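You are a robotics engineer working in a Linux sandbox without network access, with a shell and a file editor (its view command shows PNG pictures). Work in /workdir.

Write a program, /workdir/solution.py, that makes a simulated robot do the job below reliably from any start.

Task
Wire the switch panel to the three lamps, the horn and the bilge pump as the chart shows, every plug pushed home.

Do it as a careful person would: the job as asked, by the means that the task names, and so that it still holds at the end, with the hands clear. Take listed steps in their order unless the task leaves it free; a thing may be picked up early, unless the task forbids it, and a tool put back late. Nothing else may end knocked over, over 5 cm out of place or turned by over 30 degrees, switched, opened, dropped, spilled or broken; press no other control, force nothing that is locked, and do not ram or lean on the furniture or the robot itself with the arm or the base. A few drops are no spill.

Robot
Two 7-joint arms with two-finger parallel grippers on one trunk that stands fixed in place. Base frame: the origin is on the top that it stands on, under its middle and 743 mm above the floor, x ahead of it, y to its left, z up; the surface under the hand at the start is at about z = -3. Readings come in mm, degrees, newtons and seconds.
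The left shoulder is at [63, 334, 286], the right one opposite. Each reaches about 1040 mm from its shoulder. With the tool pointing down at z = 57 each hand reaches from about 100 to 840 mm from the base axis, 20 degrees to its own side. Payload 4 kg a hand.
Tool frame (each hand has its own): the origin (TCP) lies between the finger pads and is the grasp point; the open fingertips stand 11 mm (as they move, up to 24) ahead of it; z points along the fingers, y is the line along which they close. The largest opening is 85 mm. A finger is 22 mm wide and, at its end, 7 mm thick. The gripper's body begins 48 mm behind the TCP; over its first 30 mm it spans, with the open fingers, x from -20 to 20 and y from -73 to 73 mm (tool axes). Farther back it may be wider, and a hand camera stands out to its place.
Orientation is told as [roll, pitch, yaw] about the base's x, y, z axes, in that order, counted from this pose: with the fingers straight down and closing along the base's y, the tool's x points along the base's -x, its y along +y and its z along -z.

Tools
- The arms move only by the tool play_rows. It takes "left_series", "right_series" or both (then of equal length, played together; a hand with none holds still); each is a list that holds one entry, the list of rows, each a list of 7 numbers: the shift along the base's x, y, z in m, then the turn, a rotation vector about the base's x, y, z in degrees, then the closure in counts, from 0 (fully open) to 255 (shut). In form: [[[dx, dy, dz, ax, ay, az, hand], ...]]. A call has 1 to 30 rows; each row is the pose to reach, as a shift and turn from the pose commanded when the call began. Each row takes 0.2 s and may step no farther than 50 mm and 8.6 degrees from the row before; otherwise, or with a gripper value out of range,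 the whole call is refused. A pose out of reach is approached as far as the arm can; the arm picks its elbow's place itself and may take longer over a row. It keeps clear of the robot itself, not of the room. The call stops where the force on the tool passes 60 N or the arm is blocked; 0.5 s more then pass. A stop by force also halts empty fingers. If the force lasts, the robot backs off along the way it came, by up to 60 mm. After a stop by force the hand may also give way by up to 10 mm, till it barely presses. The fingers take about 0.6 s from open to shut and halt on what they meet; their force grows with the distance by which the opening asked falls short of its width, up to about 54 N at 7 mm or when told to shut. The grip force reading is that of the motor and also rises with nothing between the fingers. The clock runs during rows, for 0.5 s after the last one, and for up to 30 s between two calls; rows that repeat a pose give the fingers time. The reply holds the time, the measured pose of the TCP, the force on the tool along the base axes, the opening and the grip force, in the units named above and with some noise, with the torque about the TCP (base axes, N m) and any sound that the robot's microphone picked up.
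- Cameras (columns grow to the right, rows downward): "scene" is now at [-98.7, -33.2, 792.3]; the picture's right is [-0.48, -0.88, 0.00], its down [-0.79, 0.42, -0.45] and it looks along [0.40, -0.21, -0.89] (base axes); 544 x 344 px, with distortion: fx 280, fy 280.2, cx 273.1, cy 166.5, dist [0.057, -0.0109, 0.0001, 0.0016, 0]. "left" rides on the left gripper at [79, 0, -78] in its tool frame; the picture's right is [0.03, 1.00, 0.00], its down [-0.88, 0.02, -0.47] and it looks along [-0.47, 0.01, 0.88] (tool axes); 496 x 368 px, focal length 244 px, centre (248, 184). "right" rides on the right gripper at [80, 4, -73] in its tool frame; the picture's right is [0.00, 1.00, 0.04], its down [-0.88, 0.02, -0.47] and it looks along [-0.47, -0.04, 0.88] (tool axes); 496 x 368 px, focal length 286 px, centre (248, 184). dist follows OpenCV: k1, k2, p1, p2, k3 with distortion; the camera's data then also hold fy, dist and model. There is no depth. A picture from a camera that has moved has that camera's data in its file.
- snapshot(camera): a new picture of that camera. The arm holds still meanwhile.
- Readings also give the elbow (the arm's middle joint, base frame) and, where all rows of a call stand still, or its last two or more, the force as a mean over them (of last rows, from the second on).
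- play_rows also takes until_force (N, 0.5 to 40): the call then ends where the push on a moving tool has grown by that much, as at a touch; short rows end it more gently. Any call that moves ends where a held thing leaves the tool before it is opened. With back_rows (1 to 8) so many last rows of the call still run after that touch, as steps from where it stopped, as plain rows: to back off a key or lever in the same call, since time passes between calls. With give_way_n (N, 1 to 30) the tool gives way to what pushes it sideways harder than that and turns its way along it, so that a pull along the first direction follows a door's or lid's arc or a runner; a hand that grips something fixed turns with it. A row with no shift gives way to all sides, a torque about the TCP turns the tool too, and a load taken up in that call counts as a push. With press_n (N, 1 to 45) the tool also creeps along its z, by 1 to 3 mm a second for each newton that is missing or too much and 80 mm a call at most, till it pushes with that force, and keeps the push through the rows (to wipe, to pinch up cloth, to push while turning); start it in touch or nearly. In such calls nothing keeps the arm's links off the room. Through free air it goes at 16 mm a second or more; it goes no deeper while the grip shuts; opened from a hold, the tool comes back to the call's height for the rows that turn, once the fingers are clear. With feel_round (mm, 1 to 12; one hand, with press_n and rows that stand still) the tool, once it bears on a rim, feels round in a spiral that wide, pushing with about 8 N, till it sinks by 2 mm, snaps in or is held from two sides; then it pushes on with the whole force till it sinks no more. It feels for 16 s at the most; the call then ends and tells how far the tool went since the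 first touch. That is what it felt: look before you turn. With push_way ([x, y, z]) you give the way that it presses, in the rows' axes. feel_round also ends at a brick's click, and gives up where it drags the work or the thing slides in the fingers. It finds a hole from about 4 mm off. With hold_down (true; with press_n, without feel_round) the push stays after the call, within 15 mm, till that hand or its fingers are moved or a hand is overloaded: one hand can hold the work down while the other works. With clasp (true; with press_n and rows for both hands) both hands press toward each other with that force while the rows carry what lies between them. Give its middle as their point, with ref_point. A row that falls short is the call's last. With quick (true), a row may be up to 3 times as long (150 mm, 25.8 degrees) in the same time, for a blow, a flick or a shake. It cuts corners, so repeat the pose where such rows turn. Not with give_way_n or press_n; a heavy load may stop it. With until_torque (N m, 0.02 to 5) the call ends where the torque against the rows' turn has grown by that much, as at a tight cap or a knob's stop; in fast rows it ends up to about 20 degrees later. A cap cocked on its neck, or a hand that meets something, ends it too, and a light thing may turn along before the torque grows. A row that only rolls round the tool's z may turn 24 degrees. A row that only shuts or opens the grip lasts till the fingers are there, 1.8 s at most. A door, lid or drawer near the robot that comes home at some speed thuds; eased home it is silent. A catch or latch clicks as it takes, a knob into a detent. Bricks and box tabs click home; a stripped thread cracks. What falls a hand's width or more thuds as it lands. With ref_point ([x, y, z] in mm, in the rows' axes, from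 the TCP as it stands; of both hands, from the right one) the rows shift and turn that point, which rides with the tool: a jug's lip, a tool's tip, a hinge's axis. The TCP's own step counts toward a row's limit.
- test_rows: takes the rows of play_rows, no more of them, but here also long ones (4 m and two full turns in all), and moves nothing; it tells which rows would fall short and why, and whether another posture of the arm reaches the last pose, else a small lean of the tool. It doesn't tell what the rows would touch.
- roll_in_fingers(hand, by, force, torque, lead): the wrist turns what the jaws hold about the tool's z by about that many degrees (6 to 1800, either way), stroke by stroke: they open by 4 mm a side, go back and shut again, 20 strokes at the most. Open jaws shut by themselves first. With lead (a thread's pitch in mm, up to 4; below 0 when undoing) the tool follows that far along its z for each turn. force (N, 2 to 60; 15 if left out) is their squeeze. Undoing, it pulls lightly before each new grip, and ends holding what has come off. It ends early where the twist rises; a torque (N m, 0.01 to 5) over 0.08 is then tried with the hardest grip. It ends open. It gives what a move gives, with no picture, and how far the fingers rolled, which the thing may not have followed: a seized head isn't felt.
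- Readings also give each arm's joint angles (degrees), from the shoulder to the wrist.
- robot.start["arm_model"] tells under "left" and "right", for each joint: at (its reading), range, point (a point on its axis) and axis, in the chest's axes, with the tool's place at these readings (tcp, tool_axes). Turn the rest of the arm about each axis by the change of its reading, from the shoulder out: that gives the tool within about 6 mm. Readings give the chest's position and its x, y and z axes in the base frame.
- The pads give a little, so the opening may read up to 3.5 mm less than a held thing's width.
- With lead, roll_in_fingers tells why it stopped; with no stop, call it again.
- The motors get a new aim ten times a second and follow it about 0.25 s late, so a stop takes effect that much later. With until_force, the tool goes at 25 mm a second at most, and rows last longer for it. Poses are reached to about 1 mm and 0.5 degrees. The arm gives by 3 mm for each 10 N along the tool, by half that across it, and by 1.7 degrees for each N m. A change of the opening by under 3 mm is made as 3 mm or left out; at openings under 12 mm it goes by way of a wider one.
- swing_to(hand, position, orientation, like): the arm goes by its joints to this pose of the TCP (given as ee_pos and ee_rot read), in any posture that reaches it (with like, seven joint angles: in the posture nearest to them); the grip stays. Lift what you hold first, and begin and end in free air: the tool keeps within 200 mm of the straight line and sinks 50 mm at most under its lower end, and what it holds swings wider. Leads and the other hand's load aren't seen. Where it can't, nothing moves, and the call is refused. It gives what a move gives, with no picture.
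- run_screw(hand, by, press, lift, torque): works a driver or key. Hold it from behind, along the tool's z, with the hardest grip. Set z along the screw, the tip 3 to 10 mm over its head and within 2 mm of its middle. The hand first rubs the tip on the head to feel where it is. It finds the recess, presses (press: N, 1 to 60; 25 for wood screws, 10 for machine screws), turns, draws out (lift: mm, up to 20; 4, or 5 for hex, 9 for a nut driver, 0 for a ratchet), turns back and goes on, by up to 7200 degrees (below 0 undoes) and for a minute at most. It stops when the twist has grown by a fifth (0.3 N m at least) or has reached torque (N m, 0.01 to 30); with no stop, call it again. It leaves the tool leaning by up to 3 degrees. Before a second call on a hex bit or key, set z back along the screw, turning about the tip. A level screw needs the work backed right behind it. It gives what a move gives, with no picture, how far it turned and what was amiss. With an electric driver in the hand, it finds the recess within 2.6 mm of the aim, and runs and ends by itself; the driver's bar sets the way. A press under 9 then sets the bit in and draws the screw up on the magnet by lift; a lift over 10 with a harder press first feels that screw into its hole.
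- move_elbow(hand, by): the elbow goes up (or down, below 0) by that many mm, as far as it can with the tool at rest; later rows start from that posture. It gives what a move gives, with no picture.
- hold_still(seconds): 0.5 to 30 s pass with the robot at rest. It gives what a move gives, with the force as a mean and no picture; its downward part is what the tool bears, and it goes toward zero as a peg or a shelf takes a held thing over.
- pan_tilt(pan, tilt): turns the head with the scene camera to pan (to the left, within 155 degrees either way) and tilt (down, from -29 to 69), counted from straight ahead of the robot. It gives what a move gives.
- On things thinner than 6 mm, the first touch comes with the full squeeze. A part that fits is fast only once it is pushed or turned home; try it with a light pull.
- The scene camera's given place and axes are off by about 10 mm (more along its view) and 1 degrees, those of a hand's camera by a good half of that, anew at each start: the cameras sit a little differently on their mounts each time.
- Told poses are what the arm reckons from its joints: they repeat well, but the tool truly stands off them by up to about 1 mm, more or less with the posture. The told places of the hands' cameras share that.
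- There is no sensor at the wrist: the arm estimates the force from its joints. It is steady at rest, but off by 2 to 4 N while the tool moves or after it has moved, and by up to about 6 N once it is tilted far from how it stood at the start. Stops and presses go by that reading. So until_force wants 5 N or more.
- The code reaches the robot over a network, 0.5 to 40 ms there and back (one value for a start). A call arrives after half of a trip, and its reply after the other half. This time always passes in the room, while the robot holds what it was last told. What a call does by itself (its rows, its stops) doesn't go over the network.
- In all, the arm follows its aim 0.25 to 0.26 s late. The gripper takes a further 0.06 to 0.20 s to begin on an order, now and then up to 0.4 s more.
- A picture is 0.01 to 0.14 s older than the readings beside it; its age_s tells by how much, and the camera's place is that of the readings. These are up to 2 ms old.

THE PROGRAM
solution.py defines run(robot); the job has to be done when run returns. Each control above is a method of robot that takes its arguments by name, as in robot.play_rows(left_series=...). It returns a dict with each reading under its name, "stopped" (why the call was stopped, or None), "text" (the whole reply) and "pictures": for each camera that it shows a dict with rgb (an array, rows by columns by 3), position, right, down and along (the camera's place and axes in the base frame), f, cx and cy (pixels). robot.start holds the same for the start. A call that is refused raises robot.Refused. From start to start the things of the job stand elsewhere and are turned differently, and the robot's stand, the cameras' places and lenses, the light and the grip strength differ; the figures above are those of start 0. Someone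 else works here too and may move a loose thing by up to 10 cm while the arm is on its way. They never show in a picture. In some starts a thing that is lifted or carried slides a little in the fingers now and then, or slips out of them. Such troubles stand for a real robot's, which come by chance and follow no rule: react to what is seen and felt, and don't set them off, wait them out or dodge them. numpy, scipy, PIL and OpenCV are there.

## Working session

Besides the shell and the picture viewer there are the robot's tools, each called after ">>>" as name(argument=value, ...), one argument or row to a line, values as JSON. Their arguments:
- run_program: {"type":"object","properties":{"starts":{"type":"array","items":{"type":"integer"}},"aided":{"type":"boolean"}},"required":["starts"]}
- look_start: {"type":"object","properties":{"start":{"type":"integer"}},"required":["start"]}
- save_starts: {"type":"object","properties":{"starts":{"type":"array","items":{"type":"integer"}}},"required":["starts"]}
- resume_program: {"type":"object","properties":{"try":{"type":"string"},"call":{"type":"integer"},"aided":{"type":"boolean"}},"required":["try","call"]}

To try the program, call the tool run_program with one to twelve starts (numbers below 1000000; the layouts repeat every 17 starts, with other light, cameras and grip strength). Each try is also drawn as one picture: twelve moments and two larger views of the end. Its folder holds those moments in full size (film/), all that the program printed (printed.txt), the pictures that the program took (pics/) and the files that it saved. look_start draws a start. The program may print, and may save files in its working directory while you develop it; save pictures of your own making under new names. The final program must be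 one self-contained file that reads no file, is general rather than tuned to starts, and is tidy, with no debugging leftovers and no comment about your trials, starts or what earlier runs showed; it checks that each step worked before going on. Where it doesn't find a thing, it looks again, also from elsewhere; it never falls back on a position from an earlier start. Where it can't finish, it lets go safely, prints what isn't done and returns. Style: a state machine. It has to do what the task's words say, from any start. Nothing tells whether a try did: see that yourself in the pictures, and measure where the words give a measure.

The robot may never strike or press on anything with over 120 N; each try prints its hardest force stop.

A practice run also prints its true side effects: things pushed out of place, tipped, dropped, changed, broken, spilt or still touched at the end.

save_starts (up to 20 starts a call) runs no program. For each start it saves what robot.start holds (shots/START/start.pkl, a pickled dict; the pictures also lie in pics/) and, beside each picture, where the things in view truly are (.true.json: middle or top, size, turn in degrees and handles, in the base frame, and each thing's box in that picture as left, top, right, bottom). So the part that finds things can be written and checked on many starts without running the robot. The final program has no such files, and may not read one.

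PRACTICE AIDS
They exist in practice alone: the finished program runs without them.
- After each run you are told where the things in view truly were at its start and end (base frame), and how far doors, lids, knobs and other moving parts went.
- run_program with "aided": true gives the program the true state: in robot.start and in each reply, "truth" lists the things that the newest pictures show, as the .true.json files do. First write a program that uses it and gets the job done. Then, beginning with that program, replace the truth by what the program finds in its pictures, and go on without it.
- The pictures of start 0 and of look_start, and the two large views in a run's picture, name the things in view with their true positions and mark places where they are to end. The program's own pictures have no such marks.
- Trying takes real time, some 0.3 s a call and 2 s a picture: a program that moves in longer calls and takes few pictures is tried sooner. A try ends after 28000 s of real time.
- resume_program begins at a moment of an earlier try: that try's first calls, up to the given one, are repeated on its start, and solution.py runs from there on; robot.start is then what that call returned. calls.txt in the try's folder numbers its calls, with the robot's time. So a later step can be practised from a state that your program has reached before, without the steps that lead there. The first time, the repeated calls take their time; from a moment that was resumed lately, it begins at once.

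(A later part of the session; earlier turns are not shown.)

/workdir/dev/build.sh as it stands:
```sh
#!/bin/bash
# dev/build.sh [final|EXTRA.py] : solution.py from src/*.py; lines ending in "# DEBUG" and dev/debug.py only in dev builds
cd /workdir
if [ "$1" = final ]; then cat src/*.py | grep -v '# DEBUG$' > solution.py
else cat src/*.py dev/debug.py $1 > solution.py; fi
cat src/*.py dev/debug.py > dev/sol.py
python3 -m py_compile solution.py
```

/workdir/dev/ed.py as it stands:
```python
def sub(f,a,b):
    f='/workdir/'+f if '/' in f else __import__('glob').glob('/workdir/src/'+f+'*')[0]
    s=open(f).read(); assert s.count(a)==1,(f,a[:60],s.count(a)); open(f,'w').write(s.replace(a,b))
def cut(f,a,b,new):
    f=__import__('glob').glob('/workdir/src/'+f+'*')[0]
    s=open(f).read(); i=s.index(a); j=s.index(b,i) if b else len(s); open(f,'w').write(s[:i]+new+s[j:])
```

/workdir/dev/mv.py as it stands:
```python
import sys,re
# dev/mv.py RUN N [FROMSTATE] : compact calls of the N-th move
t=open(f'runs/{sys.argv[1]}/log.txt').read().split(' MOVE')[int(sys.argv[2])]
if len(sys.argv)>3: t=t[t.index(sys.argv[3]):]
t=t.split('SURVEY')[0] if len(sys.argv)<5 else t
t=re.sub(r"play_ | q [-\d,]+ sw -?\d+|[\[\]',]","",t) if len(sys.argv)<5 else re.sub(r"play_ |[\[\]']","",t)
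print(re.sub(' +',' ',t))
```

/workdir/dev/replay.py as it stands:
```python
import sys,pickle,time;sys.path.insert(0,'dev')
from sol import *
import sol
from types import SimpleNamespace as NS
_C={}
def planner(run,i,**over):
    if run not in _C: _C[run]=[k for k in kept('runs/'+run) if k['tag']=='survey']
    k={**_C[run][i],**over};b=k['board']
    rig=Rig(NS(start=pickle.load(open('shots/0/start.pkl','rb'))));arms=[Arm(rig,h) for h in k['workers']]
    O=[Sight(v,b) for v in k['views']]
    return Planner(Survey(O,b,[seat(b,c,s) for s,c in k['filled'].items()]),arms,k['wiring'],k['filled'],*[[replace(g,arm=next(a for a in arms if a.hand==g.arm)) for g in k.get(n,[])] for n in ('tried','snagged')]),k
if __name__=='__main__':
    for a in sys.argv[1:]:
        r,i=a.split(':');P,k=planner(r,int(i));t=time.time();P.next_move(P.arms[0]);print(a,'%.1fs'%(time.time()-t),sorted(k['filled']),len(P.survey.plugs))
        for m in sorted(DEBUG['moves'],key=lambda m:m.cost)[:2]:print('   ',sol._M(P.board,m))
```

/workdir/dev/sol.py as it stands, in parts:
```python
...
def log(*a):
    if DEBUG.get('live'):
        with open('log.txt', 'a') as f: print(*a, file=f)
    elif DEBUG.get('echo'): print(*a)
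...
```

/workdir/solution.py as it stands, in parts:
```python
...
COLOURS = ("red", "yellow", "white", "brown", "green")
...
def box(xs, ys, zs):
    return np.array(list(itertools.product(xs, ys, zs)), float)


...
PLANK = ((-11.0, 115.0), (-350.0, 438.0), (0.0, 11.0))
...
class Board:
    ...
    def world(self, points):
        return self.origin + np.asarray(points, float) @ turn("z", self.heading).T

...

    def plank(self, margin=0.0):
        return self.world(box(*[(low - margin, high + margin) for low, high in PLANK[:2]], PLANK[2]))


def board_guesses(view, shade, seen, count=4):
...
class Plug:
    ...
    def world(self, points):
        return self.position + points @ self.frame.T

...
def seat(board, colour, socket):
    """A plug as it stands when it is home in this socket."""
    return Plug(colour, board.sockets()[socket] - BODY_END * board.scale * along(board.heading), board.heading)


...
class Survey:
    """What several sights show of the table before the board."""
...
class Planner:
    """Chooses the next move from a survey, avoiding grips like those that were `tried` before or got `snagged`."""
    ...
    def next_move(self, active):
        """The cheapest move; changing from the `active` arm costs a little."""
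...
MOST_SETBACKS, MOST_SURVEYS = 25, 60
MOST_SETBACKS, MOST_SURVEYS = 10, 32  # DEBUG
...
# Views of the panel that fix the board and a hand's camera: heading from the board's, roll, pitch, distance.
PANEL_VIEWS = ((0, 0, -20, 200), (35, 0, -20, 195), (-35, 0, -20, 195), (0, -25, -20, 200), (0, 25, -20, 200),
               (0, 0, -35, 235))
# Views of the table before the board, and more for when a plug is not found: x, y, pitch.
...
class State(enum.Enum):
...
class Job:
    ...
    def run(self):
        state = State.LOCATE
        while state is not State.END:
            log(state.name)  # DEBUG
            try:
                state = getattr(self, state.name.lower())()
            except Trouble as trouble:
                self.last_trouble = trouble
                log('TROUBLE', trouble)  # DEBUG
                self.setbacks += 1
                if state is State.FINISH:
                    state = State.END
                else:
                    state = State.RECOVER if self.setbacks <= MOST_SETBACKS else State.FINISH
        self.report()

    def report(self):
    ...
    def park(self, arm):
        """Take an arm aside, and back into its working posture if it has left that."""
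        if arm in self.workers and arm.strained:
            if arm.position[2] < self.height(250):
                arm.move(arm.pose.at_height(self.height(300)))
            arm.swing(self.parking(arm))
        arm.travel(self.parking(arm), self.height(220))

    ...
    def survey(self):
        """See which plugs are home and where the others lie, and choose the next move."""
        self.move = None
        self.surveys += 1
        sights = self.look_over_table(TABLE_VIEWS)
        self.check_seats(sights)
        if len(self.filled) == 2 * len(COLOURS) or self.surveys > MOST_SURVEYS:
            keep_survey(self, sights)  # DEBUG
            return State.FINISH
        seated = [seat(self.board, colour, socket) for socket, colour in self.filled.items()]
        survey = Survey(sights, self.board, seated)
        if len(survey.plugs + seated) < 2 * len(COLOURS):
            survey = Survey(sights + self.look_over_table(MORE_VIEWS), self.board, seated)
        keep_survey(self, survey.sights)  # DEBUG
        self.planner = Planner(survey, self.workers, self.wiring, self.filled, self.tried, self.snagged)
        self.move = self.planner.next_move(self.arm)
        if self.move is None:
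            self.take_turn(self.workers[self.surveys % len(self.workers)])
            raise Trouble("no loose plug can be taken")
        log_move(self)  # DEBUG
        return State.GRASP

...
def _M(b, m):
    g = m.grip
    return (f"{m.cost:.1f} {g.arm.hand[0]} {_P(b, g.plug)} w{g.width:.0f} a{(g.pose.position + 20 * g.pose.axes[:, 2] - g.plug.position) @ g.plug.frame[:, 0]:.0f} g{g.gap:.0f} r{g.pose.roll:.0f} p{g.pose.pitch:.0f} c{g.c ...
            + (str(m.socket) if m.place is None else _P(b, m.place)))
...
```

```bash
cd /workdir; grep "TROUBLE\|stand out" runs/027_*/log.txt | cut -c10-130; grep -c "thud" runs/027_*/log.txt | grep -v ":0"; grep -c "'pop" runs/027_*/log.txt | grep -v ":0"; grep -h "TROUBLE\|MOVE\|60 N" runs/027_start119065/log.txt | awk '/MOVE/{n++; print n, $0; next} {print}' | cut -c1-250
```

```text
start119065/log.txt:TROUBLE the left hand did not get there
start119065/log.txt:TROUBLE the cord holds the plug back
start119065/log.txt:TROUBLE the cord holds the plug back
start119065/log.txt:TROUBLE the cord holds the plug back
start119065/log.txt:TROUBLE the cord holds the plug back
start119065/log.txt:TROUBLE the fingers closed to 0.0 mm, not on the green lead alone
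start23831/log.txt:TROUBLE the left hand did not get there
start6814/log.txt:TROUBLE the green plug did not snap home
start8528/log.txt:TROUBLE the fingers met something on the way down
runs/027_start23831/log.txt:2
1  MOVE 1.7 l r(-96,158,8 h31 p0 L0.89) w16 a-4 g27 r0 p0 c0.8 -> 5
2  MOVE -0.8 l r(-65,179,2 h-34 p0 L0.00) w7 a0 g21 r0 p0 c0.9 -> r(-209,220,2 h-34 p0 L0.00)
3  MOVE -4.6 l r(-181,184,10 h-63 p0 L0.86) w16 a-12 g27 r0 p0 c1.4 -> 0
4  MOVE 4.4 l g(-147,47,8 h-91 p0 L0.89) w16 a-4 g30 r0 p0 c0.6 -> g(-222,4,8 h-45 p0 L0.00)
5  MOVE 1.6 l w(-92,-39,8 h44 p0 L0.92) w16 a-4 g30 r0 p0 c0.6 -> 7
6  MOVE -1.1 l w(-200,-33,8 h-89 p1 L0.84) w16 a8 g30 r0 p1 c1.4 -> w(-190,84,8 h-45 p0 L0.00)
7  MOVE -5.4 l w(-189,84,9 h-70 p6 L0.86) w16 a-4 g30 r0 p6 c0.6 -> 2
8  MOVE 0.6 l b(-64,-179,8 h6 p0 L0.84) w16 a-4 g30 r0 p0 c0.6 -> 3
9  MOVE -5.4 l b(-66,-217,8 h-53 p0 L0.83) w16 a-4 g30 r0 p0 c0.6 -> 8
10  MOVE 0.6 l g(-243,174,8 h166 p0 L0.90) w16 a-4 g30 r0 p0 c0.6 -> 9
TROUBLE the left hand did not get there
11  MOVE 1.7 l y(-267,293,8 h-74 p0 L0.81) w16 a-4 g30 r0 p0 c0.7 -> 1
12  MOVE -5.0 l y(-159,230,8 h70 p0 L0.83) w16 a-4 g30 r0 p0 c0.7 -> 6
13  MOVE 1.4 l g(-126,190,12 h159 p-15 L0.60) w16 a-4 g30 r0 p-15 c1.4 -> 9
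TROUBLE the cord holds the plug back
14  MOVE 4.1 l g(-138,204,8 h116 p0 L0.90) w16 a0 g27 r0 p0 c4.1 -> 9
TROUBLE the cord holds the plug back
15  MOVE 5.4 l g(-100,155,8 h88 p-2 L0.88) w16 a-4 g30 r0 p-2 c5.4 -> 9
TROUBLE the cord holds the plug back
16  MOVE 6.7 l g(-158,140,19 h17 p0 L0.00) w7 a0 g21 r0 p0 c0.6 -> g(-223,135,19 h17 p0 L0.00)
17  MOVE 6.9 l g(-188,154,26 h51 p0 L0.00) w7 a0 g21 r0 p0 c0.6 -> g(-243,130,26 h51 p0 L0.00)
18  MOVE 8.1 l g(-217,140,24 h77 p0 L0.00) w7 a0 g21 r0 p0 c0.6 -> g(-286,74,24 h77 p0 L0.00)
19  MOVE 5.4 l g(-111,158,8 h86 p0 L0.89) w16 a-4 g30 r0 p0 c5.4 -> 9
   #558 t959.3 play_ l [585.2, 73.4, 31.0] [0.1, -1.7, 2.0] F [-2.2, 0.7, 0.9] g 18.2 q 1,66,-56,75,-122,-66,-64 sw 50 ['until_force'] stopped in row 1 (left hand): the force on the tool passed its limit at 60 N (the readings are from after the  
TROUBLE the cord holds the plug back
20  MOVE 8.8 l g(-221,98,16 h64 p0 L0.00) w7 a0 g21 r0 p0 c0.6 -> g(-276,73,16 h64 p0 L0.00)
21  MOVE 9.2 l g(-265,78,4 h-70 p0 L0.00) w7 a0 g21 r0 p0 c0.6 -> g(-319,26,4 h-70 p0 L0.00)
22  MOVE 9.9 l g(-273,42,15 h-69 p0 L0.00) w7 a0 g21 r0 p0 c0.6 -> g(-312,-39,15 h-69 p0 L0.00)
23  MOVE 10.1 l g(-270,-22,2 h-40 p0 L0.00) w7 a0 g21 r0 p0 c0.6 -> g(-309,-103,2 h-40 p0 L0.00)
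24  MOVE 11.0 l g(-248,-50,8 h-52 p0 L0.00) w7 a0 g21 r0 p0 c0.5 -> g(-309,-109,8 h-52 p0 L0.00)
25  MOVE 5.5 l g(-296,-99,8 h-109 p0 L0.82) w16 a-4 g30 r0 p0 c5.5 -> 9
26  MOVE 0.3 l g(-105,64,31 h109 p0 L0.81) w16 a-4 g30 r0 p0 c6.3 -> 4
TROUBLE the fingers closed to 0.0 mm, not on the green lead alone
27  MOVE 1.1 l g(-106,60,27 h108 p0 L0.87) w16 a-4 g27 r0 p0 c7.1 -> 4
```

```bash
cd /workdir && python3 dev/mv.py 027_start119065 10 GRASP x | grep -B7 -A2 TROUBLE | cut -c1-220; echo; python3 dev/mv.py 027_start119065 19 CARRY | cut -c1-170; echo;  grep -B6 -A3 TROUBLE runs/027_start23831/log.txt | cut -c1-240; grep thud runs/027_start23831/log.txt | cut -c1-240; python3 dev/top.py 027_start119065:9,10,12,13,14,15,18,19,25 -150 450
```

```text
GRASP
 #313 t505.6 l 650.0, 116.8, 199.2 8.2, 9.7, -27.4 F -1.7, -0.7, 2.0 g 30.0 q 36,63,56,33,-37,102,-159 sw -49 
 #314 t507.8 l 629.6, 146.7, 167.6 5.6, 6.4, 9.1 F -1.8, 0.9, 1.7 g 30.0 q 41,78,108,51,-85,117,-175 sw -102 {left hand out of reach, approached as far as the arm can: row 6 (row 6: joint 6, 7 at its end (1 is at the sho
TROUBLE the left hand did not get there
RECOVER
 #315 t508.5 l 627.7, 147.0, 187.5 5.1, 6.4, 9.0 F -1.1, 0.5, 1.1 g 30.0 q 41,75,106,50,-82,117,-175 sw -99 {left hand out of reach, approached as far as the arm can: row 1 (row 1: joint 6, 7 at its end (1 is at the shou

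CARRY
 #558 t959.3 l 585.2 73.4 31.0 0.1 -1.7 2.0 F -2.2 0.7 0.9 g 18.2 until_force stopped in row 1 (left hand): the force on the tool passed its limit at 60 N (the readings a
TROUBLE the cord holds the plug back
RECOVER
LAY_DOWN
 #559 t963.6 l 585.4 73.4 77.7 0.1 -1.8 2.0 F -3.2 0.7 0.8 g 18.2 until_force 
 #560 t964.3 l 584.6 73.2 77.4 0.0 0.1 3.0 F -0.8 1.0 0.0 g 18.2 until_force 
 #561 t968.5 l 584.1 72.9 36.6 -0.2 0.1 2.6 F -1.1 2.3 1.2 g 17.9 until_force stopped in row 18 (left hand): the force on the tool changed by as much as was asked; the co
 #562 t969.6 l 585.0 73.4 36.3 -0.2 0.1 3.1 F -1.5 0.4 1.9 g 27.7 
 #563 t976.5 l 585.0 73.4 196.5 -0.2 0.1 3.1 F -1.8 1.0 0.4 g 27.7 until_force 


   #363 t599.1 play_ l [223.5, 76.2, 256.5] [-0.1, 5.0, -84.4] F [2.3, 0.7, -1.4] g 85.0 q 109,7,57,111,-4,68,-146 sw -8   
 plugs y(-176,318,8 h-55 p0 L0.91) y(-258,288,11 h115 p0 L0.59) w(-167,-10,8 h-77 p0 L0.93) g(-59,-32,8 h59 p0 L0.61)
 MOVE 1.7 l y(-258,288,11 h115 p0 L0.59) w16 a-4 g30 r0 p0 c0.7 -> 1
GRASP
   #365 t604.1 play_ l [449.4, 148.9, 187.5] [0.0, 2.8, -30.6] F [1.4, 0.7, -1.3] g 29.9 q 64,35,61,98,-32,68,-142 sw -34   
   #366 t606.8 play_ l [668.4, 219.4, 119.8] [0.1, 0.7, 21.3] F [1.5, -1.0, -1.1] g 29.9 q 37,77,97,62,-82,103,-175 sw -91   {'left hand out of reach, approached as far as the arm can': 'row 8 (row 8: joint 7 at its end (1 is at the shoulde
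TROUBLE the left hand did not get there
RECOVER
   #367 t607.5 play_ l [667.1, 218.5, 134.4] [0.1, 0.6, 21.3] F [1.6, -0.2, -1.5] g 29.9 q 37,78,101,61,-84,106,-175 sw -94   {'left hand out of reach, approached as far as the arm can': 'row 1 (row 1: joint 7 at its end (1 is at the should
   #368 t626.1 swing l [338.7, 525.0, 350.0] [-0.1, 0.1, -0.1] F [1.8, 0.3, -1.1] g 29.9 q -93,37,-103,92,-143,-95,-8 sw 57   
   #305 t509.5 play_ l [203.1, 25.7, 78.1] [-0.2, -0.1, -102.0] F [0.8, 0.1, -1.4] g 15.8 q 89,28,33,126,-29,33,-112 sw -15 ['until_force']  {'heard': 'thud'}
 way left -2.1 thudsnap
```

View /workdir/view/sv.png

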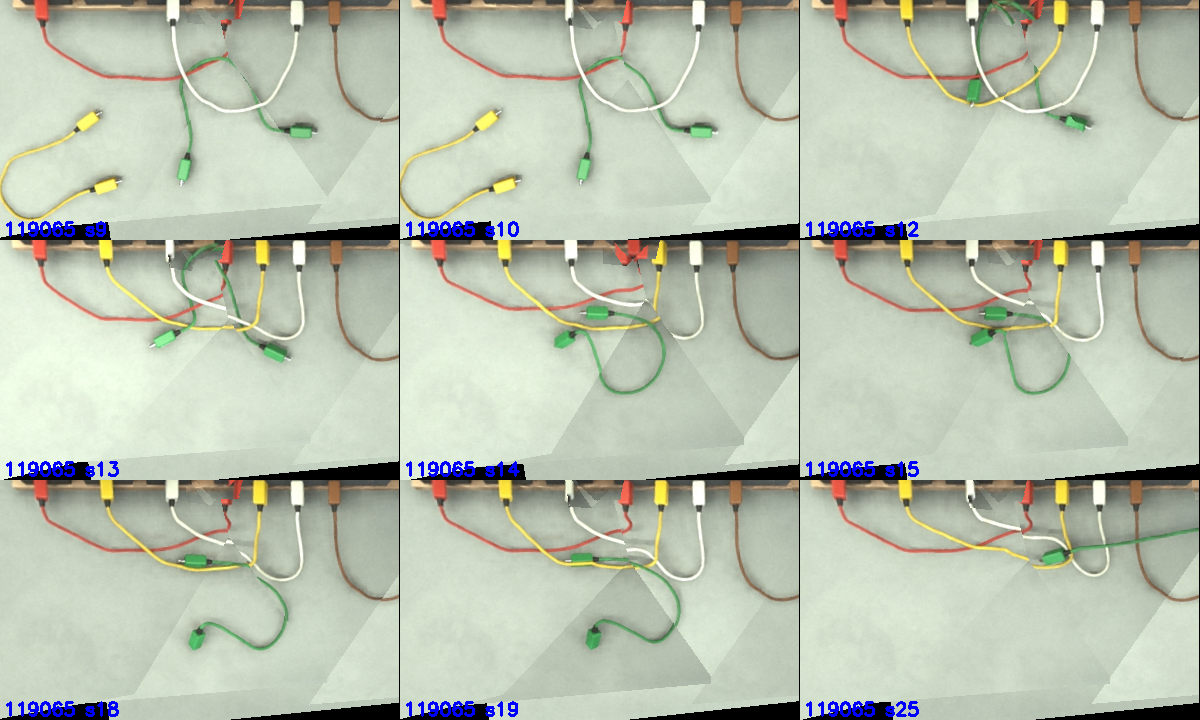

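```bash
cd /workdir && python3 - <<'EOF'
import glob,re
for d in sorted(glob.glob('runs/02[2-7]_*')):
    L=open(d+'/log.txt').read().split('\n');last={};state=''
    for i,l in enumerate(L):
        if l.isupper(): state=l
        m=re.match(r'\s+#\d+ t\S+ (\S+) (\w) .* q (\S+) sw (\S+)',l)
        if not m: continue
        q=[int(x) for x in m.group(3).split(',')];h=m.group(2)
        if h in last and last[h][0][5]<0<q[5]:
            f=lambda s:re.sub(r' F \[.*?\] g \S+','',s)[:150]
            print(d[5:],state,'\n',f(last[h][1]),'\n',f(l))
        last[h]=(q,l)
EOF
```

```text
024_start5102 CALIBRATE 
    #16 t32.0 play_ l [528.2, 5.2, 111.6] [-26.1, -18.0, -75.0] q -3,68,-61,64,-154,-73,36 sw 56    
    #18 t35.2 play_ l [451.5, -4.3, 111.2] [26.2, -18.2, -92.5] q 59,30,22,123,-116,7,-20 sw -10   
027_start119065 CALIBRATE 
    #16 t34.5 play_ l [480.5, -4.8, 118.3] [-26.4, -17.8, -76.0] q -4,65,-62,74,-156,-68,33 sw 55    
    #18 t37.8 play_ l [400.8, -11.3, 114.8] [26.5, -17.9, -93.5] q 76,29,36,128,-118,11,-23 sw -16   
027_start23831 CALIBRATE 
    #16 t33.3 play_ l [480.9, -3.0, 118.6] [-26.5, -17.9, -75.1] q -5,64,-62,74,-156,-67,32 sw 54    
    #18 t36.6 play_ l [401.0, -11.3, 117.4] [26.3, -18.0, -92.7] q 76,29,35,128,-116,10,-26 sw -16   
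027_start6814 CALIBRATE 
    #16 t35.1 play_ l [473.8, -1.7, 116.4] [-26.4, -17.9, -75.4] q -5,64,-63,76,-155,-66,31 sw 55    
    #18 t38.6 play_ l [396.9, -9.8, 110.8] [26.3, -17.9, -93.0] q 78,30,37,129,-120,11,-22 sw -17   
```

```bash
cd /workdir && for d in 024_start5131 024_start5172 027_start6814; do sed -n '/^CALIBRATE/,/^READ_CHART/p' runs/$d/log.txt | grep "#" | sed -E 's/ F \[[^]]*\] g \S+//' | cut -c1-130; echo; done; python3 - <<'EOF'
import glob,re
import numpy as np
# large swivel jumps in one call
for d in sorted(glob.glob('/workdir/runs/02[2-7]_*')):
    L=open(d+'/log.txt').read().split('\n');last={};state='';out=[]
    for i,l in enumerate(L):
        if l.isupper(): state=l
        m=re.match(r'\s+#(\d+) t\S+ (\S+) (\w) .* q (\S+) sw (\S+)',l)
        if not m: continue
        h=m.group(3);sw=int(m.group(5));q=[int(x) for x in m.group(4).split(',')]
        if h in last and m.group(2)=='play_' and last[h][1] and abs(sw-last[h][0])>35: out.append((state,m.group(1),last[h][0],sw))
        last[h]=(sw,q[5]<0)
    if out: print(d[14:],out)
EOF
```

```text
   #7 t19.0 play_ l [373.2, 237.1, 246.7] [0.2, -10.2, -45.0] q -57,34,-100,117,-142,-63,-12 sw 46   
   #8 t21.2 play_ l [404.0, -14.8, 122.3] [0.1, -20.0, -84.0] q -6,53,-73,108,-119,-45,-7 sw 54   
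   #10 t23.1 play_ l [415.2, -20.8, 121.2] [0.1, -20.2, -49.0] q 5,42,-57,112,-113,-37,-53 sw 36   
   #12 t24.7 move_ l [415.3, -20.8, 121.2] [0.1, -20.2, -49.1] q 0,53,-74,112,-101,-53,-60 sw 54   
   #13 t26.8 play_ l [448.5, -14.4, 120.4] [0.1, -20.0, -100.2] q -9,71,-87,96,-113,-66,14 sw 76   
   #14 t28.3 move_ l [448.3, -14.9, 120.0] [0.2, -19.9, -100.0] q -6,57,-69,96,-132,-50,26 sw 54   
   #15 t29.5 play_ l [460.6, -13.2, 119.1] [-0.2, -20.1, -118.9] q -5,64,-74,86,-132,-63,49 sw 63   
   #17 t31.6 play_ l [473.6, -2.3, 115.3] [-26.4, -17.9, -75.0] q -7,68,-69,76,-148,-68,26 sw 62   
   #19 t34.7 play_ l [397.8, -10.9, 110.1] [26.6, -17.9, -92.9] q 31,30,-25,127,-70,-22,-66 sw 13   
   #21 t37.5 move_ l [397.9, -10.7, 109.9] [26.5, -17.9, -92.8] q 4,55,-74,127,-75,-61,-50 sw 55   
   #22 t39.0 play_ l [430.2, 46.4, 122.1] [0.2, -35.0, -84.0] q -29,70,-87,118,-102,-43,-5 sw 74   
   #24 t40.8 move_ l [430.2, 46.2, 121.7] [0.1, -34.9, -83.9] q -26,55,-71,118,-120,-25,8 sw 54   
   #25 t43.1 play_ l [681.3, 36.8, 152.8] [0.1, -21.6, -84.3] q -5,69,-73,53,-130,-72,41 sw 67   
   #26 t44.9 play_ l [717.8, 36.1, 132.0] [0.0, -19.8, -84.2] q 0,73,-71,40,-129,-77,47 sw 68   
   #28 t48.1 play_ l [455.5, 9.2, 153.5] [0.0, -19.8, -84.2] q -11,52,-73,100,-128,-51,8 sw 54   
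   #29 t50.3 play_ l [193.2, -16.5, 134.7] [0.1, -19.8, -84.2] q 15,28,-62,132,-121,-24,-39 sw 28   

   #7 t24.7 play_ l [448.3, 263.7, 237.8] [-0.1, -11.5, -42.3] q -51,42,-92,108,-134,-66,-11 sw 54   
   #8 t26.8 play_ l [530.8, 67.4, 125.0] [0.0, -20.3, -74.2] q -19,63,-78,96,-117,-56,3 sw 64   
   #10 t29.1 play_ l [458.3, 23.7, 125.1] [-0.3, -20.0, -40.5] q 5,36,-45,111,-126,-30,-44 sw 26   
   #12 t31.0 move_ l [458.6, 23.5, 125.0] [-0.2, -20.0, -40.5] q -6,52,-73,111,-103,-53,-60 sw 53   
   #13 t33.1 play_ l [496.7, 25.8, 123.2] [0.0, -20.0, -96.8] q -14,71,-87,92,-115,-68,20 sw 77   
   #14 t34.6 move_ l [496.9, 25.9, 123.5] [0.1, -19.9, -96.7] q -11,58,-69,92,-133,-53,32 sw 55   
   #15 t35.5 play_ l [506.7, 27.0, 123.2] [0.3, -20.0, -111.1] q -10,63,-73,85,-133,-63,49 sw 62   
   #17 t37.5 play_ l [519.7, 43.7, 115.8] [-26.6, -18.2, -66.5] q -13,68,-68,75,-149,-68,26 sw 61   
   #19 t40.4 play_ l [441.4, 23.4, 117.5] [26.5, -18.0, -84.2] q 30,28,-18,125,-78,-19,-62 sw 10   
   #21 t43.3 move_ l [442.4, 23.7, 117.4] [26.4, -18.0, -84.1] q -1,55,-75,124,-78,-63,-49 sw 55   
   #22 t44.8 play_ l [468.1, 86.0, 126.0] [0.0, -35.1, -75.2] q -34,70,-87,118,-101,-43,-8 sw 74   
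   #24 t46.5 move_ l [468.0, 85.9, 125.6] [0.2, -34.9, -75.2] q -33,57,-74,118,-114,-28,0 sw 56   
   #25 t48.7 play_ l [718.0, 115.0, 152.6] [-0.3, -21.7, -75.3] q -12,70,-75,52,-127,-73,39 sw 70   
   #26 t49.7 play_ l [753.7, 119.4, 137.2] [0.0, -19.9, -75.5] q -6,74,-73,39,-126,-78,45 sw 71   
   #28 t51.4 move_ l [753.6, 119.7, 137.7] [0.0, -19.9, -75.5] q -4,69,-58,39,-141,-74,49 sw 56   
   #29 t53.5 play_ l [497.6, 54.0, 152.4] [0.3, -19.9, -75.5] q -12,44,-58,100,-144,-41,18 sw 39   
   #30 t55.6 play_ l [241.9, -12.7, 137.4] [0.1, -19.9, -75.4] q 20,22,-46,129,-140,-18,-22 sw 18   

   #7 t23.4 play_ l [394.5, 234.6, 246.0] [-0.1, -10.8, -45.3] q -54,36,-97,114,-140,-64,-12 sw 49   
   #8 t25.5 play_ l [443.3, -21.1, 122.0] [-0.2, -20.2, -85.1] q -7,58,-74,101,-119,-50,0 sw 59   
   #10 t28.1 play_ l [418.6, -21.9, 119.6] [-0.1, -20.1, -49.2] q 4,44,-59,111,-112,-39,-53 sw 39   
   #12 t30.3 play_ l [449.7, -15.1, 119.5] [0.1, -20.3, -100.2] q -8,64,-79,96,-121,-58,19 sw 66   
   #13 t31.4 play_ l [460.3, -13.1, 119.8] [0.2, -20.0, -119.5] q -6,70,-83,87,-124,-69,44 sw 73   
   #15 t33.0 move_ l [461.0, -12.9, 120.3] [0.1, -19.9, -119.4] q -4,59,-66,87,-140,-59,55 sw 54   
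   #16 t35.1 play_ l [473.8, -1.7, 116.4] [-26.4, -17.9, -75.4] q -5,64,-63,76,-155,-66,31 sw 55   
   #18 t38.6 play_ l [396.9, -9.8, 110.8] [26.3, -17.9, -93.0] q 78,30,37,129,-120,11,-22 sw -17   
   #20 t40.5 play_ l [430.2, 46.9, 121.7] [-0.3, -35.3, -83.8] q 31,31,20,120,-75,45,-47 sw -9   
   #22 t43.0 play_ l [681.2, 37.8, 152.6] [-0.1, -21.9, -84.3] q 28,55,31,55,-48,73,-91 sw -24   
   #23 t44.0 play_ l [717.3, 36.3, 134.2] [0.0, -20.1, -84.4] q 25,62,31,42,-48,77,-96 sw -25   
   #25 t47.1 play_ l [455.7, 10.5, 153.5] [0.0, -20.1, -84.4] q 51,31,33,103,-47,49,-87 sw -16   
   #26 t49.4 play_ l [192.8, -15.1, 134.1] [0.1, -20.1, -84.4] q 83,14,25,134,-49,19,-110 sw -6   

022_start190 [('CALIBRATE', '8', 57, 19), ('CALIBRATE', '29', 57, 13), ('GRASP', '382', 61, 1)]
022_start198 [('CALIBRATE', '8', 58, 12), ('CALIBRATE', '28', 66, 102), ('CALIBRATE', '31', 57, 19), ('GRASP', '73', 57, 21), ('GRASP', '262', 66, 14), ('GRASP', '339', 67, 21)]
022_start199 [('CALIBRATE', '8', 57, 21), ('CALIBRATE', '29', 57, 20), ('GRASP', '111', 64, 19), ('GRASP', '266', 59, 22)]
022_start200 [('CALIBRATE', '8', 57, 17), ('CALIBRATE', '31', 57, 13), ('GRASP', '76', 59, 20)]
023_start170008 [('CALIBRATE', '8', 57, 15), ('LOCATE', '15', 50, 94), ('CALIBRATE', '20', 57, 8), ('CALIBRATE', '41', 57, 14), ('READ_CHART', '65', 66, 29), ('GRASP', '114', 59, 20), ('GRASP', '136', 55, 98), ('GRASP', '214', 57, 12), ('GRASP', '504', 62, 17)]
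023_start17014 [('CALIBRATE', '18', 70, 29)]
023_start1705 [('CALIBRATE', '29', 57, 17)]
023_start34000 [('CALIBRATE', '8', 57, 20), ('CALIBRATE', '21', 68, 31), ('CALIBRATE', '28', 58, 15), ('GRASP', '394', 55, 15)]
023_start340006 [('CALIBRATE', '8', 57, 1), ('CALIBRATE', '28', 57, 15), ('GRASP', '169', 56, 20), ('GRASP', '258', 53, 10), ('GRASP', '407', 71, 33)]
023_start51001 [('CALIBRATE', '31', 57, 20), ('GRASP', '167', 69, 29), ('GRASP', '203', 47, 88), ('GRASP', '375', 65, 20), ('GRASP', '434', 66, 18)]
023_start510010 [('CALIBRATE', '8', 57, 19), ('CALIBRATE', '31', 57, 16), ('SURVEY', '293', 55, 19), ('CARRY', '313', 65, 26)]
023_start680002 [('CALIBRATE', '19', 55, 6)]
023_start6807 [('CALIBRATE', '26', 45, 84), ('GRASP', '315', 66, 29), ('GRASP', '455', 56, 19)]
023_start850004 [('CALIBRATE', '18', 57, 10)]
023_start85009 [('CALIBRATE', '8', 57, 18), ('CALIBRATE', '29', 57, 19), ('GRASP', '185', 57, 16)]
023_start935016 [('CALIBRATE', '8', 57, 10), ('CALIBRATE', '28', 52, 90), ('CALIBRATE', '31', 57, 18), ('GRASP', '237', 58, 19), ('GRASP', '278', 40, 98), ('GRASP', '281', 70, 31), ('FINISH', '475', 41, 78)]
024_start5102 [('CALIBRATE', '18', 56, -10)]
024_start5131 [('CALIBRATE', '19', 62, 13)]
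024_start5140 [('CALIBRATE', '8', 57, 8), ('CALIBRATE', '20', 54, 90), ('CALIBRATE', '26', 53, 130), ('CALIBRATE', '31', 57, 15), ('GRASP', '396', 64, 22), ('GRASP', '505', 55, 9)]
024_start5159 [('CALIBRATE', '8', 57, 11), ('CALIBRATE', '29', 58, 13), ('GRASP', '104', 65, 26), ('GRASP', '208', 56, 17)]
024_start5172 [('CALIBRATE', '10', 64, 26), ('CALIBRATE', '19', 61, 10)]
024_start5196 [('CALIBRATE', '8', 57, 11), ('CALIBRATE', '26', 38, 91), ('CALIBRATE', '29', 57, 14), ('GRASP', '81', 67, 29), ('GRASP', '103', 48, 99), ('GRASP', '260', 63, 15), ('GRASP', '380', 68, 23)]
025_start5102 [('CALIBRATE', '18', 62, 9)]
025_start5159 [('CALIBRATE', '8', 57, 10), ('CALIBRATE', '29', 57, 12), ('GRASP', '104', 67, 29), ('GRASP', '467', 57, 16), ('GRASP', '791', 68, 28)]
025_start5196 [('CALIBRATE', '8', 57, 11), ('CALIBRATE', '26', 66, 110), ('CALIBRATE', '29', 57, 15), ('GRASP', '81', 67, 29), ('GRASP', '103', 48, 99), ('GRASP', '322', 62, 14), ('GRASP', '445', 55, 12), ('GRASP', '604', 71, 13)]
026_start5131 [('CALIBRATE', '19', 62, 13)]
026_start5159 [('CALIBRATE', '8', 57, 11), ('CALIBRATE', '29', 57, 13), ('GRASP', '101', 68, 29), ('GRASP', '303', 57, 14), ('GRASP', '379', 53, 17), ('GRASP', '431', 62, 15), ('GRASP', '634', 39, 76), ('GRASP', '637', 59, 6)]
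027_start119065 [('CALIBRATE', '18', 55, -16)]
027_start153023 [('CALIBRATE', '8', 57, 9), ('CALIBRATE', '24', 40, 87), ('CALIBRATE', '29', 58, 15), ('GRASP', '251', 53, 10), ('GRASP', '291', 56, 13)]
027_start23831 [('CALIBRATE', '18', 54, -16)]
027_start6814 [('CALIBRATE', '18', 55, -17)]
027_start6840 [('CALIBRATE', '8', 58, 7), ('CALIBRATE', '27', 39, 93), ('CALIBRATE', '32', 58, 13), ('GRASP', '419', 56, 20)]
027_start8503 [('CALIBRATE', '8', 57, 16), ('CALIBRATE', '26', 55, 94), ('CALIBRATE', '33', 57, 12), ('GRASP', '409', 62, 19)]
027_start8528 [('CALIBRATE', '8', 56, 13), ('CALIBRATE', '25', 39, 79), ('CALIBRATE', '28', 57, 15), ('GRASP', '350', 57, 17), ('GRASP', '376', 55, 0), ('GRASP', '377', 0, 36), ('GRASP', '467', 67, 5), ('GRASP', '502', 70, 32), ('GRASP', '504', 56, 12)]
027_start8547 [('CALIBRATE', '8', 58, 10), ('CALIBRATE', '24', 54, 97), ('CALIBRATE', '29', 57, 12), ('GRASP', '87', 55, 17)]
027_start8567 [('CALIBRATE', '8', 57, 9), ('CALIBRATE', '28', 53, 94), ('CALIBRATE', '31', 57, 15), ('GRASP', '221', 62, 26), ('GRASP', '309', 64, 28)]
027_start8575 [('CALIBRATE', '8', 58, 16), ('CALIBRATE', '25', 47, 90), ('GRASP', '340', 67, 28), ('GRASP', '548', 59, 22)]
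027_start8586 [('CALIBRATE', '8', 58, 13), ('CALIBRATE', '31', 57, 19), ('GRASP', '171', 65, 26), ('GRASP', '207', 61, 24), ('GRASP', '394', 70, 28), ('GRASP', '418', 66, 28)]
027_start8602 [('CALIBRATE', '8', 58, 17), ('CALIBRATE', '29', 57, 12), ('GRASP', '297', 64, 17), ('GRASP', '442', 71, 24)]
```

```bash
cd /workdir && python3 dev/mv.py 027_start119065 19 GRASP | head -12 | cut -c1-260; python3 - <<'EOF'
import glob,re,numpy as np
Z=[]
for d in sorted(glob.glob('/workdir/runs/02[2-7]_*')):
    t=open(d+'/log.txt').read()
    for seg in t.split('\nGRASP\n')[1:]:
        seg=re.split(r'\n(?:CARRY|LAY_DOWN|TROUBLE)',seg)[0]
        F=[[float(x) for x in m.split(',')] for m in re.findall(r'F \[([^\]]*)\]',seg)]
        if F: Z.append((round(np.linalg.norm(F[-1])),d[14:],F[-2],F[-1],re.findall(r' g (\S+)',seg)[-1]))
print(len(Z));[print(z) for z in sorted(Z)[-10:]]
EOF
```

```text
GRASP
 #551 t948.8 move_ l 220.5 73.9 254.2 0.1 5.1 -84.4 F -2.1 0.7 1.4 g 84.7 
 #552 t950.9 l 445.6 73.6 163.2 -0.1 2.2 -31.0 F -1.9 1.4 2.1 g 30.4 
 #553 t952.8 l 585.9 73.4 80.5 -0.1 0.1 2.0 F -1.7 -1.0 2.1 g 30.4 
 fit g(-1111588 h87 p-2 L0.90) 
 #555 t954.4 l 583.8 73.0 72.5 0.1 -1.6 3.0 F -2.0 1.1 1.9 g 30.4 
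 #556 t956.9 l 585.0 73.3 22.1 0.1 -1.6 3.0 F -1.8 2.5 3.2 g 30.4 until_force 
 #557 t958.2 l 584.9 73.2 22.2 0.1 -1.6 2.0 F -0.7 0.7 1.5 g 16.3 
CARRY
 #558 t959.3 l 585.2 73.4 31.0 0.1 -1.7 2.0 F -2.2 0.7 0.9 g 18.2 until_force stopped in row 1 (left hand): the force on the tool passed its limit at 60 N (the readings are from after the 
TROUBLE the cord holds the plug back
RECOVER
609
(4, '027_start8503', [-3.3, 1.6, 2.4], [-3.0, 1.7, 2.3], '15.9')
(4, '027_start8503', [-1.6, 1.4, 2.1], [-1.7, 1.6, 2.8], '15.6')
(4, '027_start8503', [-1.6, 2.4, 2.2], [-1.8, 2.4, 2.9], '15.9')
(4, '027_start8528', [-0.7, 3.4, -1.1], [-0.7, 3.3, -1.0], '15.2')
(4, '027_start8586', [0.0, 1.3, 1.3], [1.9, 2.9, 0.5], '15.7')
(5, '023_start1705', [0.1, 0.0, 2.6], [-1.7, -1.1, 4.3], '16.6')
(5, '024_start5140', [1.7, -4.1, 1.6], [2.0, -4.3, 1.5], '16.0')
(5, '025_start5159', [0.9, 2.1, 0.8], [0.9, 4.8, 0.7], '15.1')
(6, '027_start119065', [-2.0, -1.8, 4.3], [-2.6, -0.6, 5.1], '17.5')
(7, '026_start5159', [0.2, -0.2, -0.7], [2.3, 6.3, -1.3], '15.7')
```

```bash
cd /workdir && cat > /tmp/e6.py <<'EOF'
import sys; sys.path.insert(0,'dev')
from ed import *
sub('70', '''(0, -25, -20, 200), (0, 25, -20, 200),
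               (0, 0, -35, 235))''', '''(0, -22, -20, 200), (0, 0, -35, 235),
               (0, 22, -20, 200))''')
sub('70', '''        self.surveys += 1
''', '''        self.surveys += 1
        if not self.arm.flipped:
            self.park(self.arm)
''')
EOF
python3 /tmp/e6.py; dev/build.sh; cat > dev/t_fuzz.py <<'EOF'
import sys;sys.path.insert(0,'dev')
from replay import *
import warnings; warnings.simplefilter('error')
for run,i,gone in (('027_start8503',0,['green']),('027_start8503',5,['red','white']),('027_start119065',25,['green']),('027_start119065',13,list(COLOURS)+['taken']),('027_start8503',0,list(COLOURS)+['taken'])):
    P,k=planner(run,i)
    for s in P.survey.sights:
        for c in gone+['bright']*('white' in gone): s.maps[c]=s.maps[c]*0
    b=P.board
    Q=Planner(Survey(P.survey.sights,b,[seat(b,c,s) for s,c in k['filled'].items()]),P.arms,P.wiring,P.filled,P.tried,P.snagged)
    m=Q.next_move(P.arms[0]);print(run,i,gone,m and sol._M(b,m))
EOF
python3 dev/t_fuzz.py; dev/build.sh final; awk 'length>120{print FILENAME": "FNR}' solution.py; python3 -m pyflakes solution.py 2>&1 | head; python3 - <<'EOF'
import ast,re,collections
s=open('/workdir/solution.py').read();t=ast.parse(s)
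names=set()
for n in ast.walk(t):
    if isinstance(n,(ast.FunctionDef,ast.ClassDef)): names.add(n.name)
    if isinstance(n,ast.Name) and isinstance(n.ctx,ast.Store): names.add(n.id)
    if isinstance(n,ast.Attribute) and isinstance(n.ctx,ast.Store): names.add(n.attr)
    if isinstance(n,ast.arg): names.add(n.arg)
    if isinstance(n,ast.alias): names.add(n.asname or n.name)
c=collections.Counter(re.findall(r'\w+',s))
print('used once:',[n for n in names if c[n]<2]); print(re.findall(r'(?i).*(?:debug|\blog\w*\(|keep\w*\(|truth).*',s)); print(len(s.split('\n')))
EOF
```

```text
027_start8503 0 ['green'] 3.7 r r(-128,239,8 h-8 p0 L0.87) w16 a-4 g30 r0 p0 c0.6 -> r(-126,348,8 h-15 p0 L0.00)
027_start8503 5 ['red', 'white'] -5.5 r g(-118,-101,8 h63 p0 L0.89) w16 a-4 g30 r0 p0 c0.5 -> 4
027_start119065 25 ['green'] None
027_start119065 13 ['red', 'yellow', 'white', 'brown', 'green', 'taken'] None
027_start8503 0 ['red', 'yellow', 'white', 'brown', 'green', 'taken'] None
python3.13: No module named pyflakes
used once: ['calibrate', 'locate', 'release', 'find_hole', 'grasp', 'carry', 'finish', 'recover', 'lay_down', 'plank']
['    return np.log((rgb[..., ::2] + 0.02) / (rgb[..., 1:2] + 0.02))']
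1794Exception ignored in: <_io.FileIO name='shots/0/start.pkl' mode='rb' closefd=True>
Traceback (most recent call last):
  File "/workdir/dev/replay.py", line 9, in planner
    rig=Rig(NS(start=pickle.load(open('shots/0/start.pkl','rb'))));arms=[Arm(rig,h) for h in k['workers']]
ResourceWarning: unclosed file <_io.BufferedReader name='shots/0/start.pkl'>
Exception ignored in: <_io.FileIO name='shots/0/start.pkl' mode='rb' closefd=True>
Traceback (most recent call last):
  File "/workdir/dev/replay.py", line 9, in planner
    rig=Rig(NS(start=pickle.load(open('shots/0/start.pkl','rb'))));arms=[Arm(rig,h) for h in k['workers']]
ResourceWarning: unclosed file <_io.BufferedReader name='shots/0/start.pkl'>
Exception ignored in: <_io.FileIO name='shots/0/start.pkl' mode='rb' closefd=True>
Traceback (most recent call last):
  File "/workdir/dev/replay.py", line 9, in planner
    rig=Rig(NS(start=pickle.load(open('shots/0/start.pkl','rb'))));arms=[Arm(rig,h) for h in k['workers']]
ResourceWarning: unclosed file <_io.BufferedReader name='shots/0/start.pkl'>
Exception ignored in: <_io.FileIO name='shots/0/start.pkl' mode='rb' closefd=True>
Traceback (most recent call last):
  File "/workdir/dev/replay.py", line 9, in planner
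    rig=Rig(NS(start=pickle.load(open('shots/0/start.pkl','rb'))));arms=[Arm(rig,h) for h in k['workers']]
ResourceWarning: unclosed file <_io.BufferedReader name='shots/0/start.pkl'>
Exception ignored in: <_io.FileIO name='shots/0/start.pkl' mode='rb' closefd=True>
Traceback (most recent call last):
  File "/workdir/dev/replay.py", line 9, in planner
    rig=Rig(NS(start=pickle.load(open('shots/0/start.pkl','rb'))));arms=[Arm(rig,h) for h in k['workers']]
ResourceWarning: unclosed file <_io.BufferedReader name='shots/0/start.pkl'>
```

```bash
cd /workdir && cat > /tmp/e7.py <<'EOF'
import sys; sys.path.insert(0,'dev')
from ed import *
sub('30', '''
    def plank(self, margin=0.0):
        return self.world(box(*[(low - margin, high + margin) for low, high in PLANK[:2]], PLANK[2]))
''', '')
sub('70', '''                else:
                    state = State.RECOVER if self.setbacks <= MOST_SETBACKS else State.FINISH
''', '''                elif self.setbacks <= MOST_SETBACKS or state in (State.CARRY, State.FIND_HOLE, State.PUSH):
                    state = State.RECOVER
                else:
                    state = State.FINISH
''')
sub('70', '''or self.surveys > MOST_SURVEYS:''', '''or self.surveys > MOST_SURVEYS or self.setbacks > MOST_SETBACKS:''')
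EOF
python3 /tmp/e7.py; dev/build.sh final; awk 'length>120{print FILENAME": "FNR}' solution.py; grep -n "DEBUG\|MOST_SETBACKS" solution.py; mkdir -p old/v8 && cp src/*.py solution.py old/v8/; python3 -c "
for s in (20402,31403,42505,53609,64711,75813,86917,97018,108120+14,219217,330330,441441): print(s,s%17,end='; ')"; md5sum solution.py
```

```text
1420:MOST_SETBACKS, MOST_SURVEYS = 25, 60
1472:                elif self.setbacks <= MOST_SETBACKS or state in (State.CARRY, State.FIND_HOLE, State.PUSH):
1641:        if len(self.filled) == 2 * len(COLOURS) or self.surveys > MOST_SURVEYS or self.setbacks > MOST_SETBACKS:
20402 2; 31403 4; 42505 5; 53609 8; 64711 9; 75813 10; 86917 13; 97018 16; 108134 14; 219217 2; 330330 3; 441441 2; e1fbc7398bee5c144f0ca429285f2c68  solution.py
```

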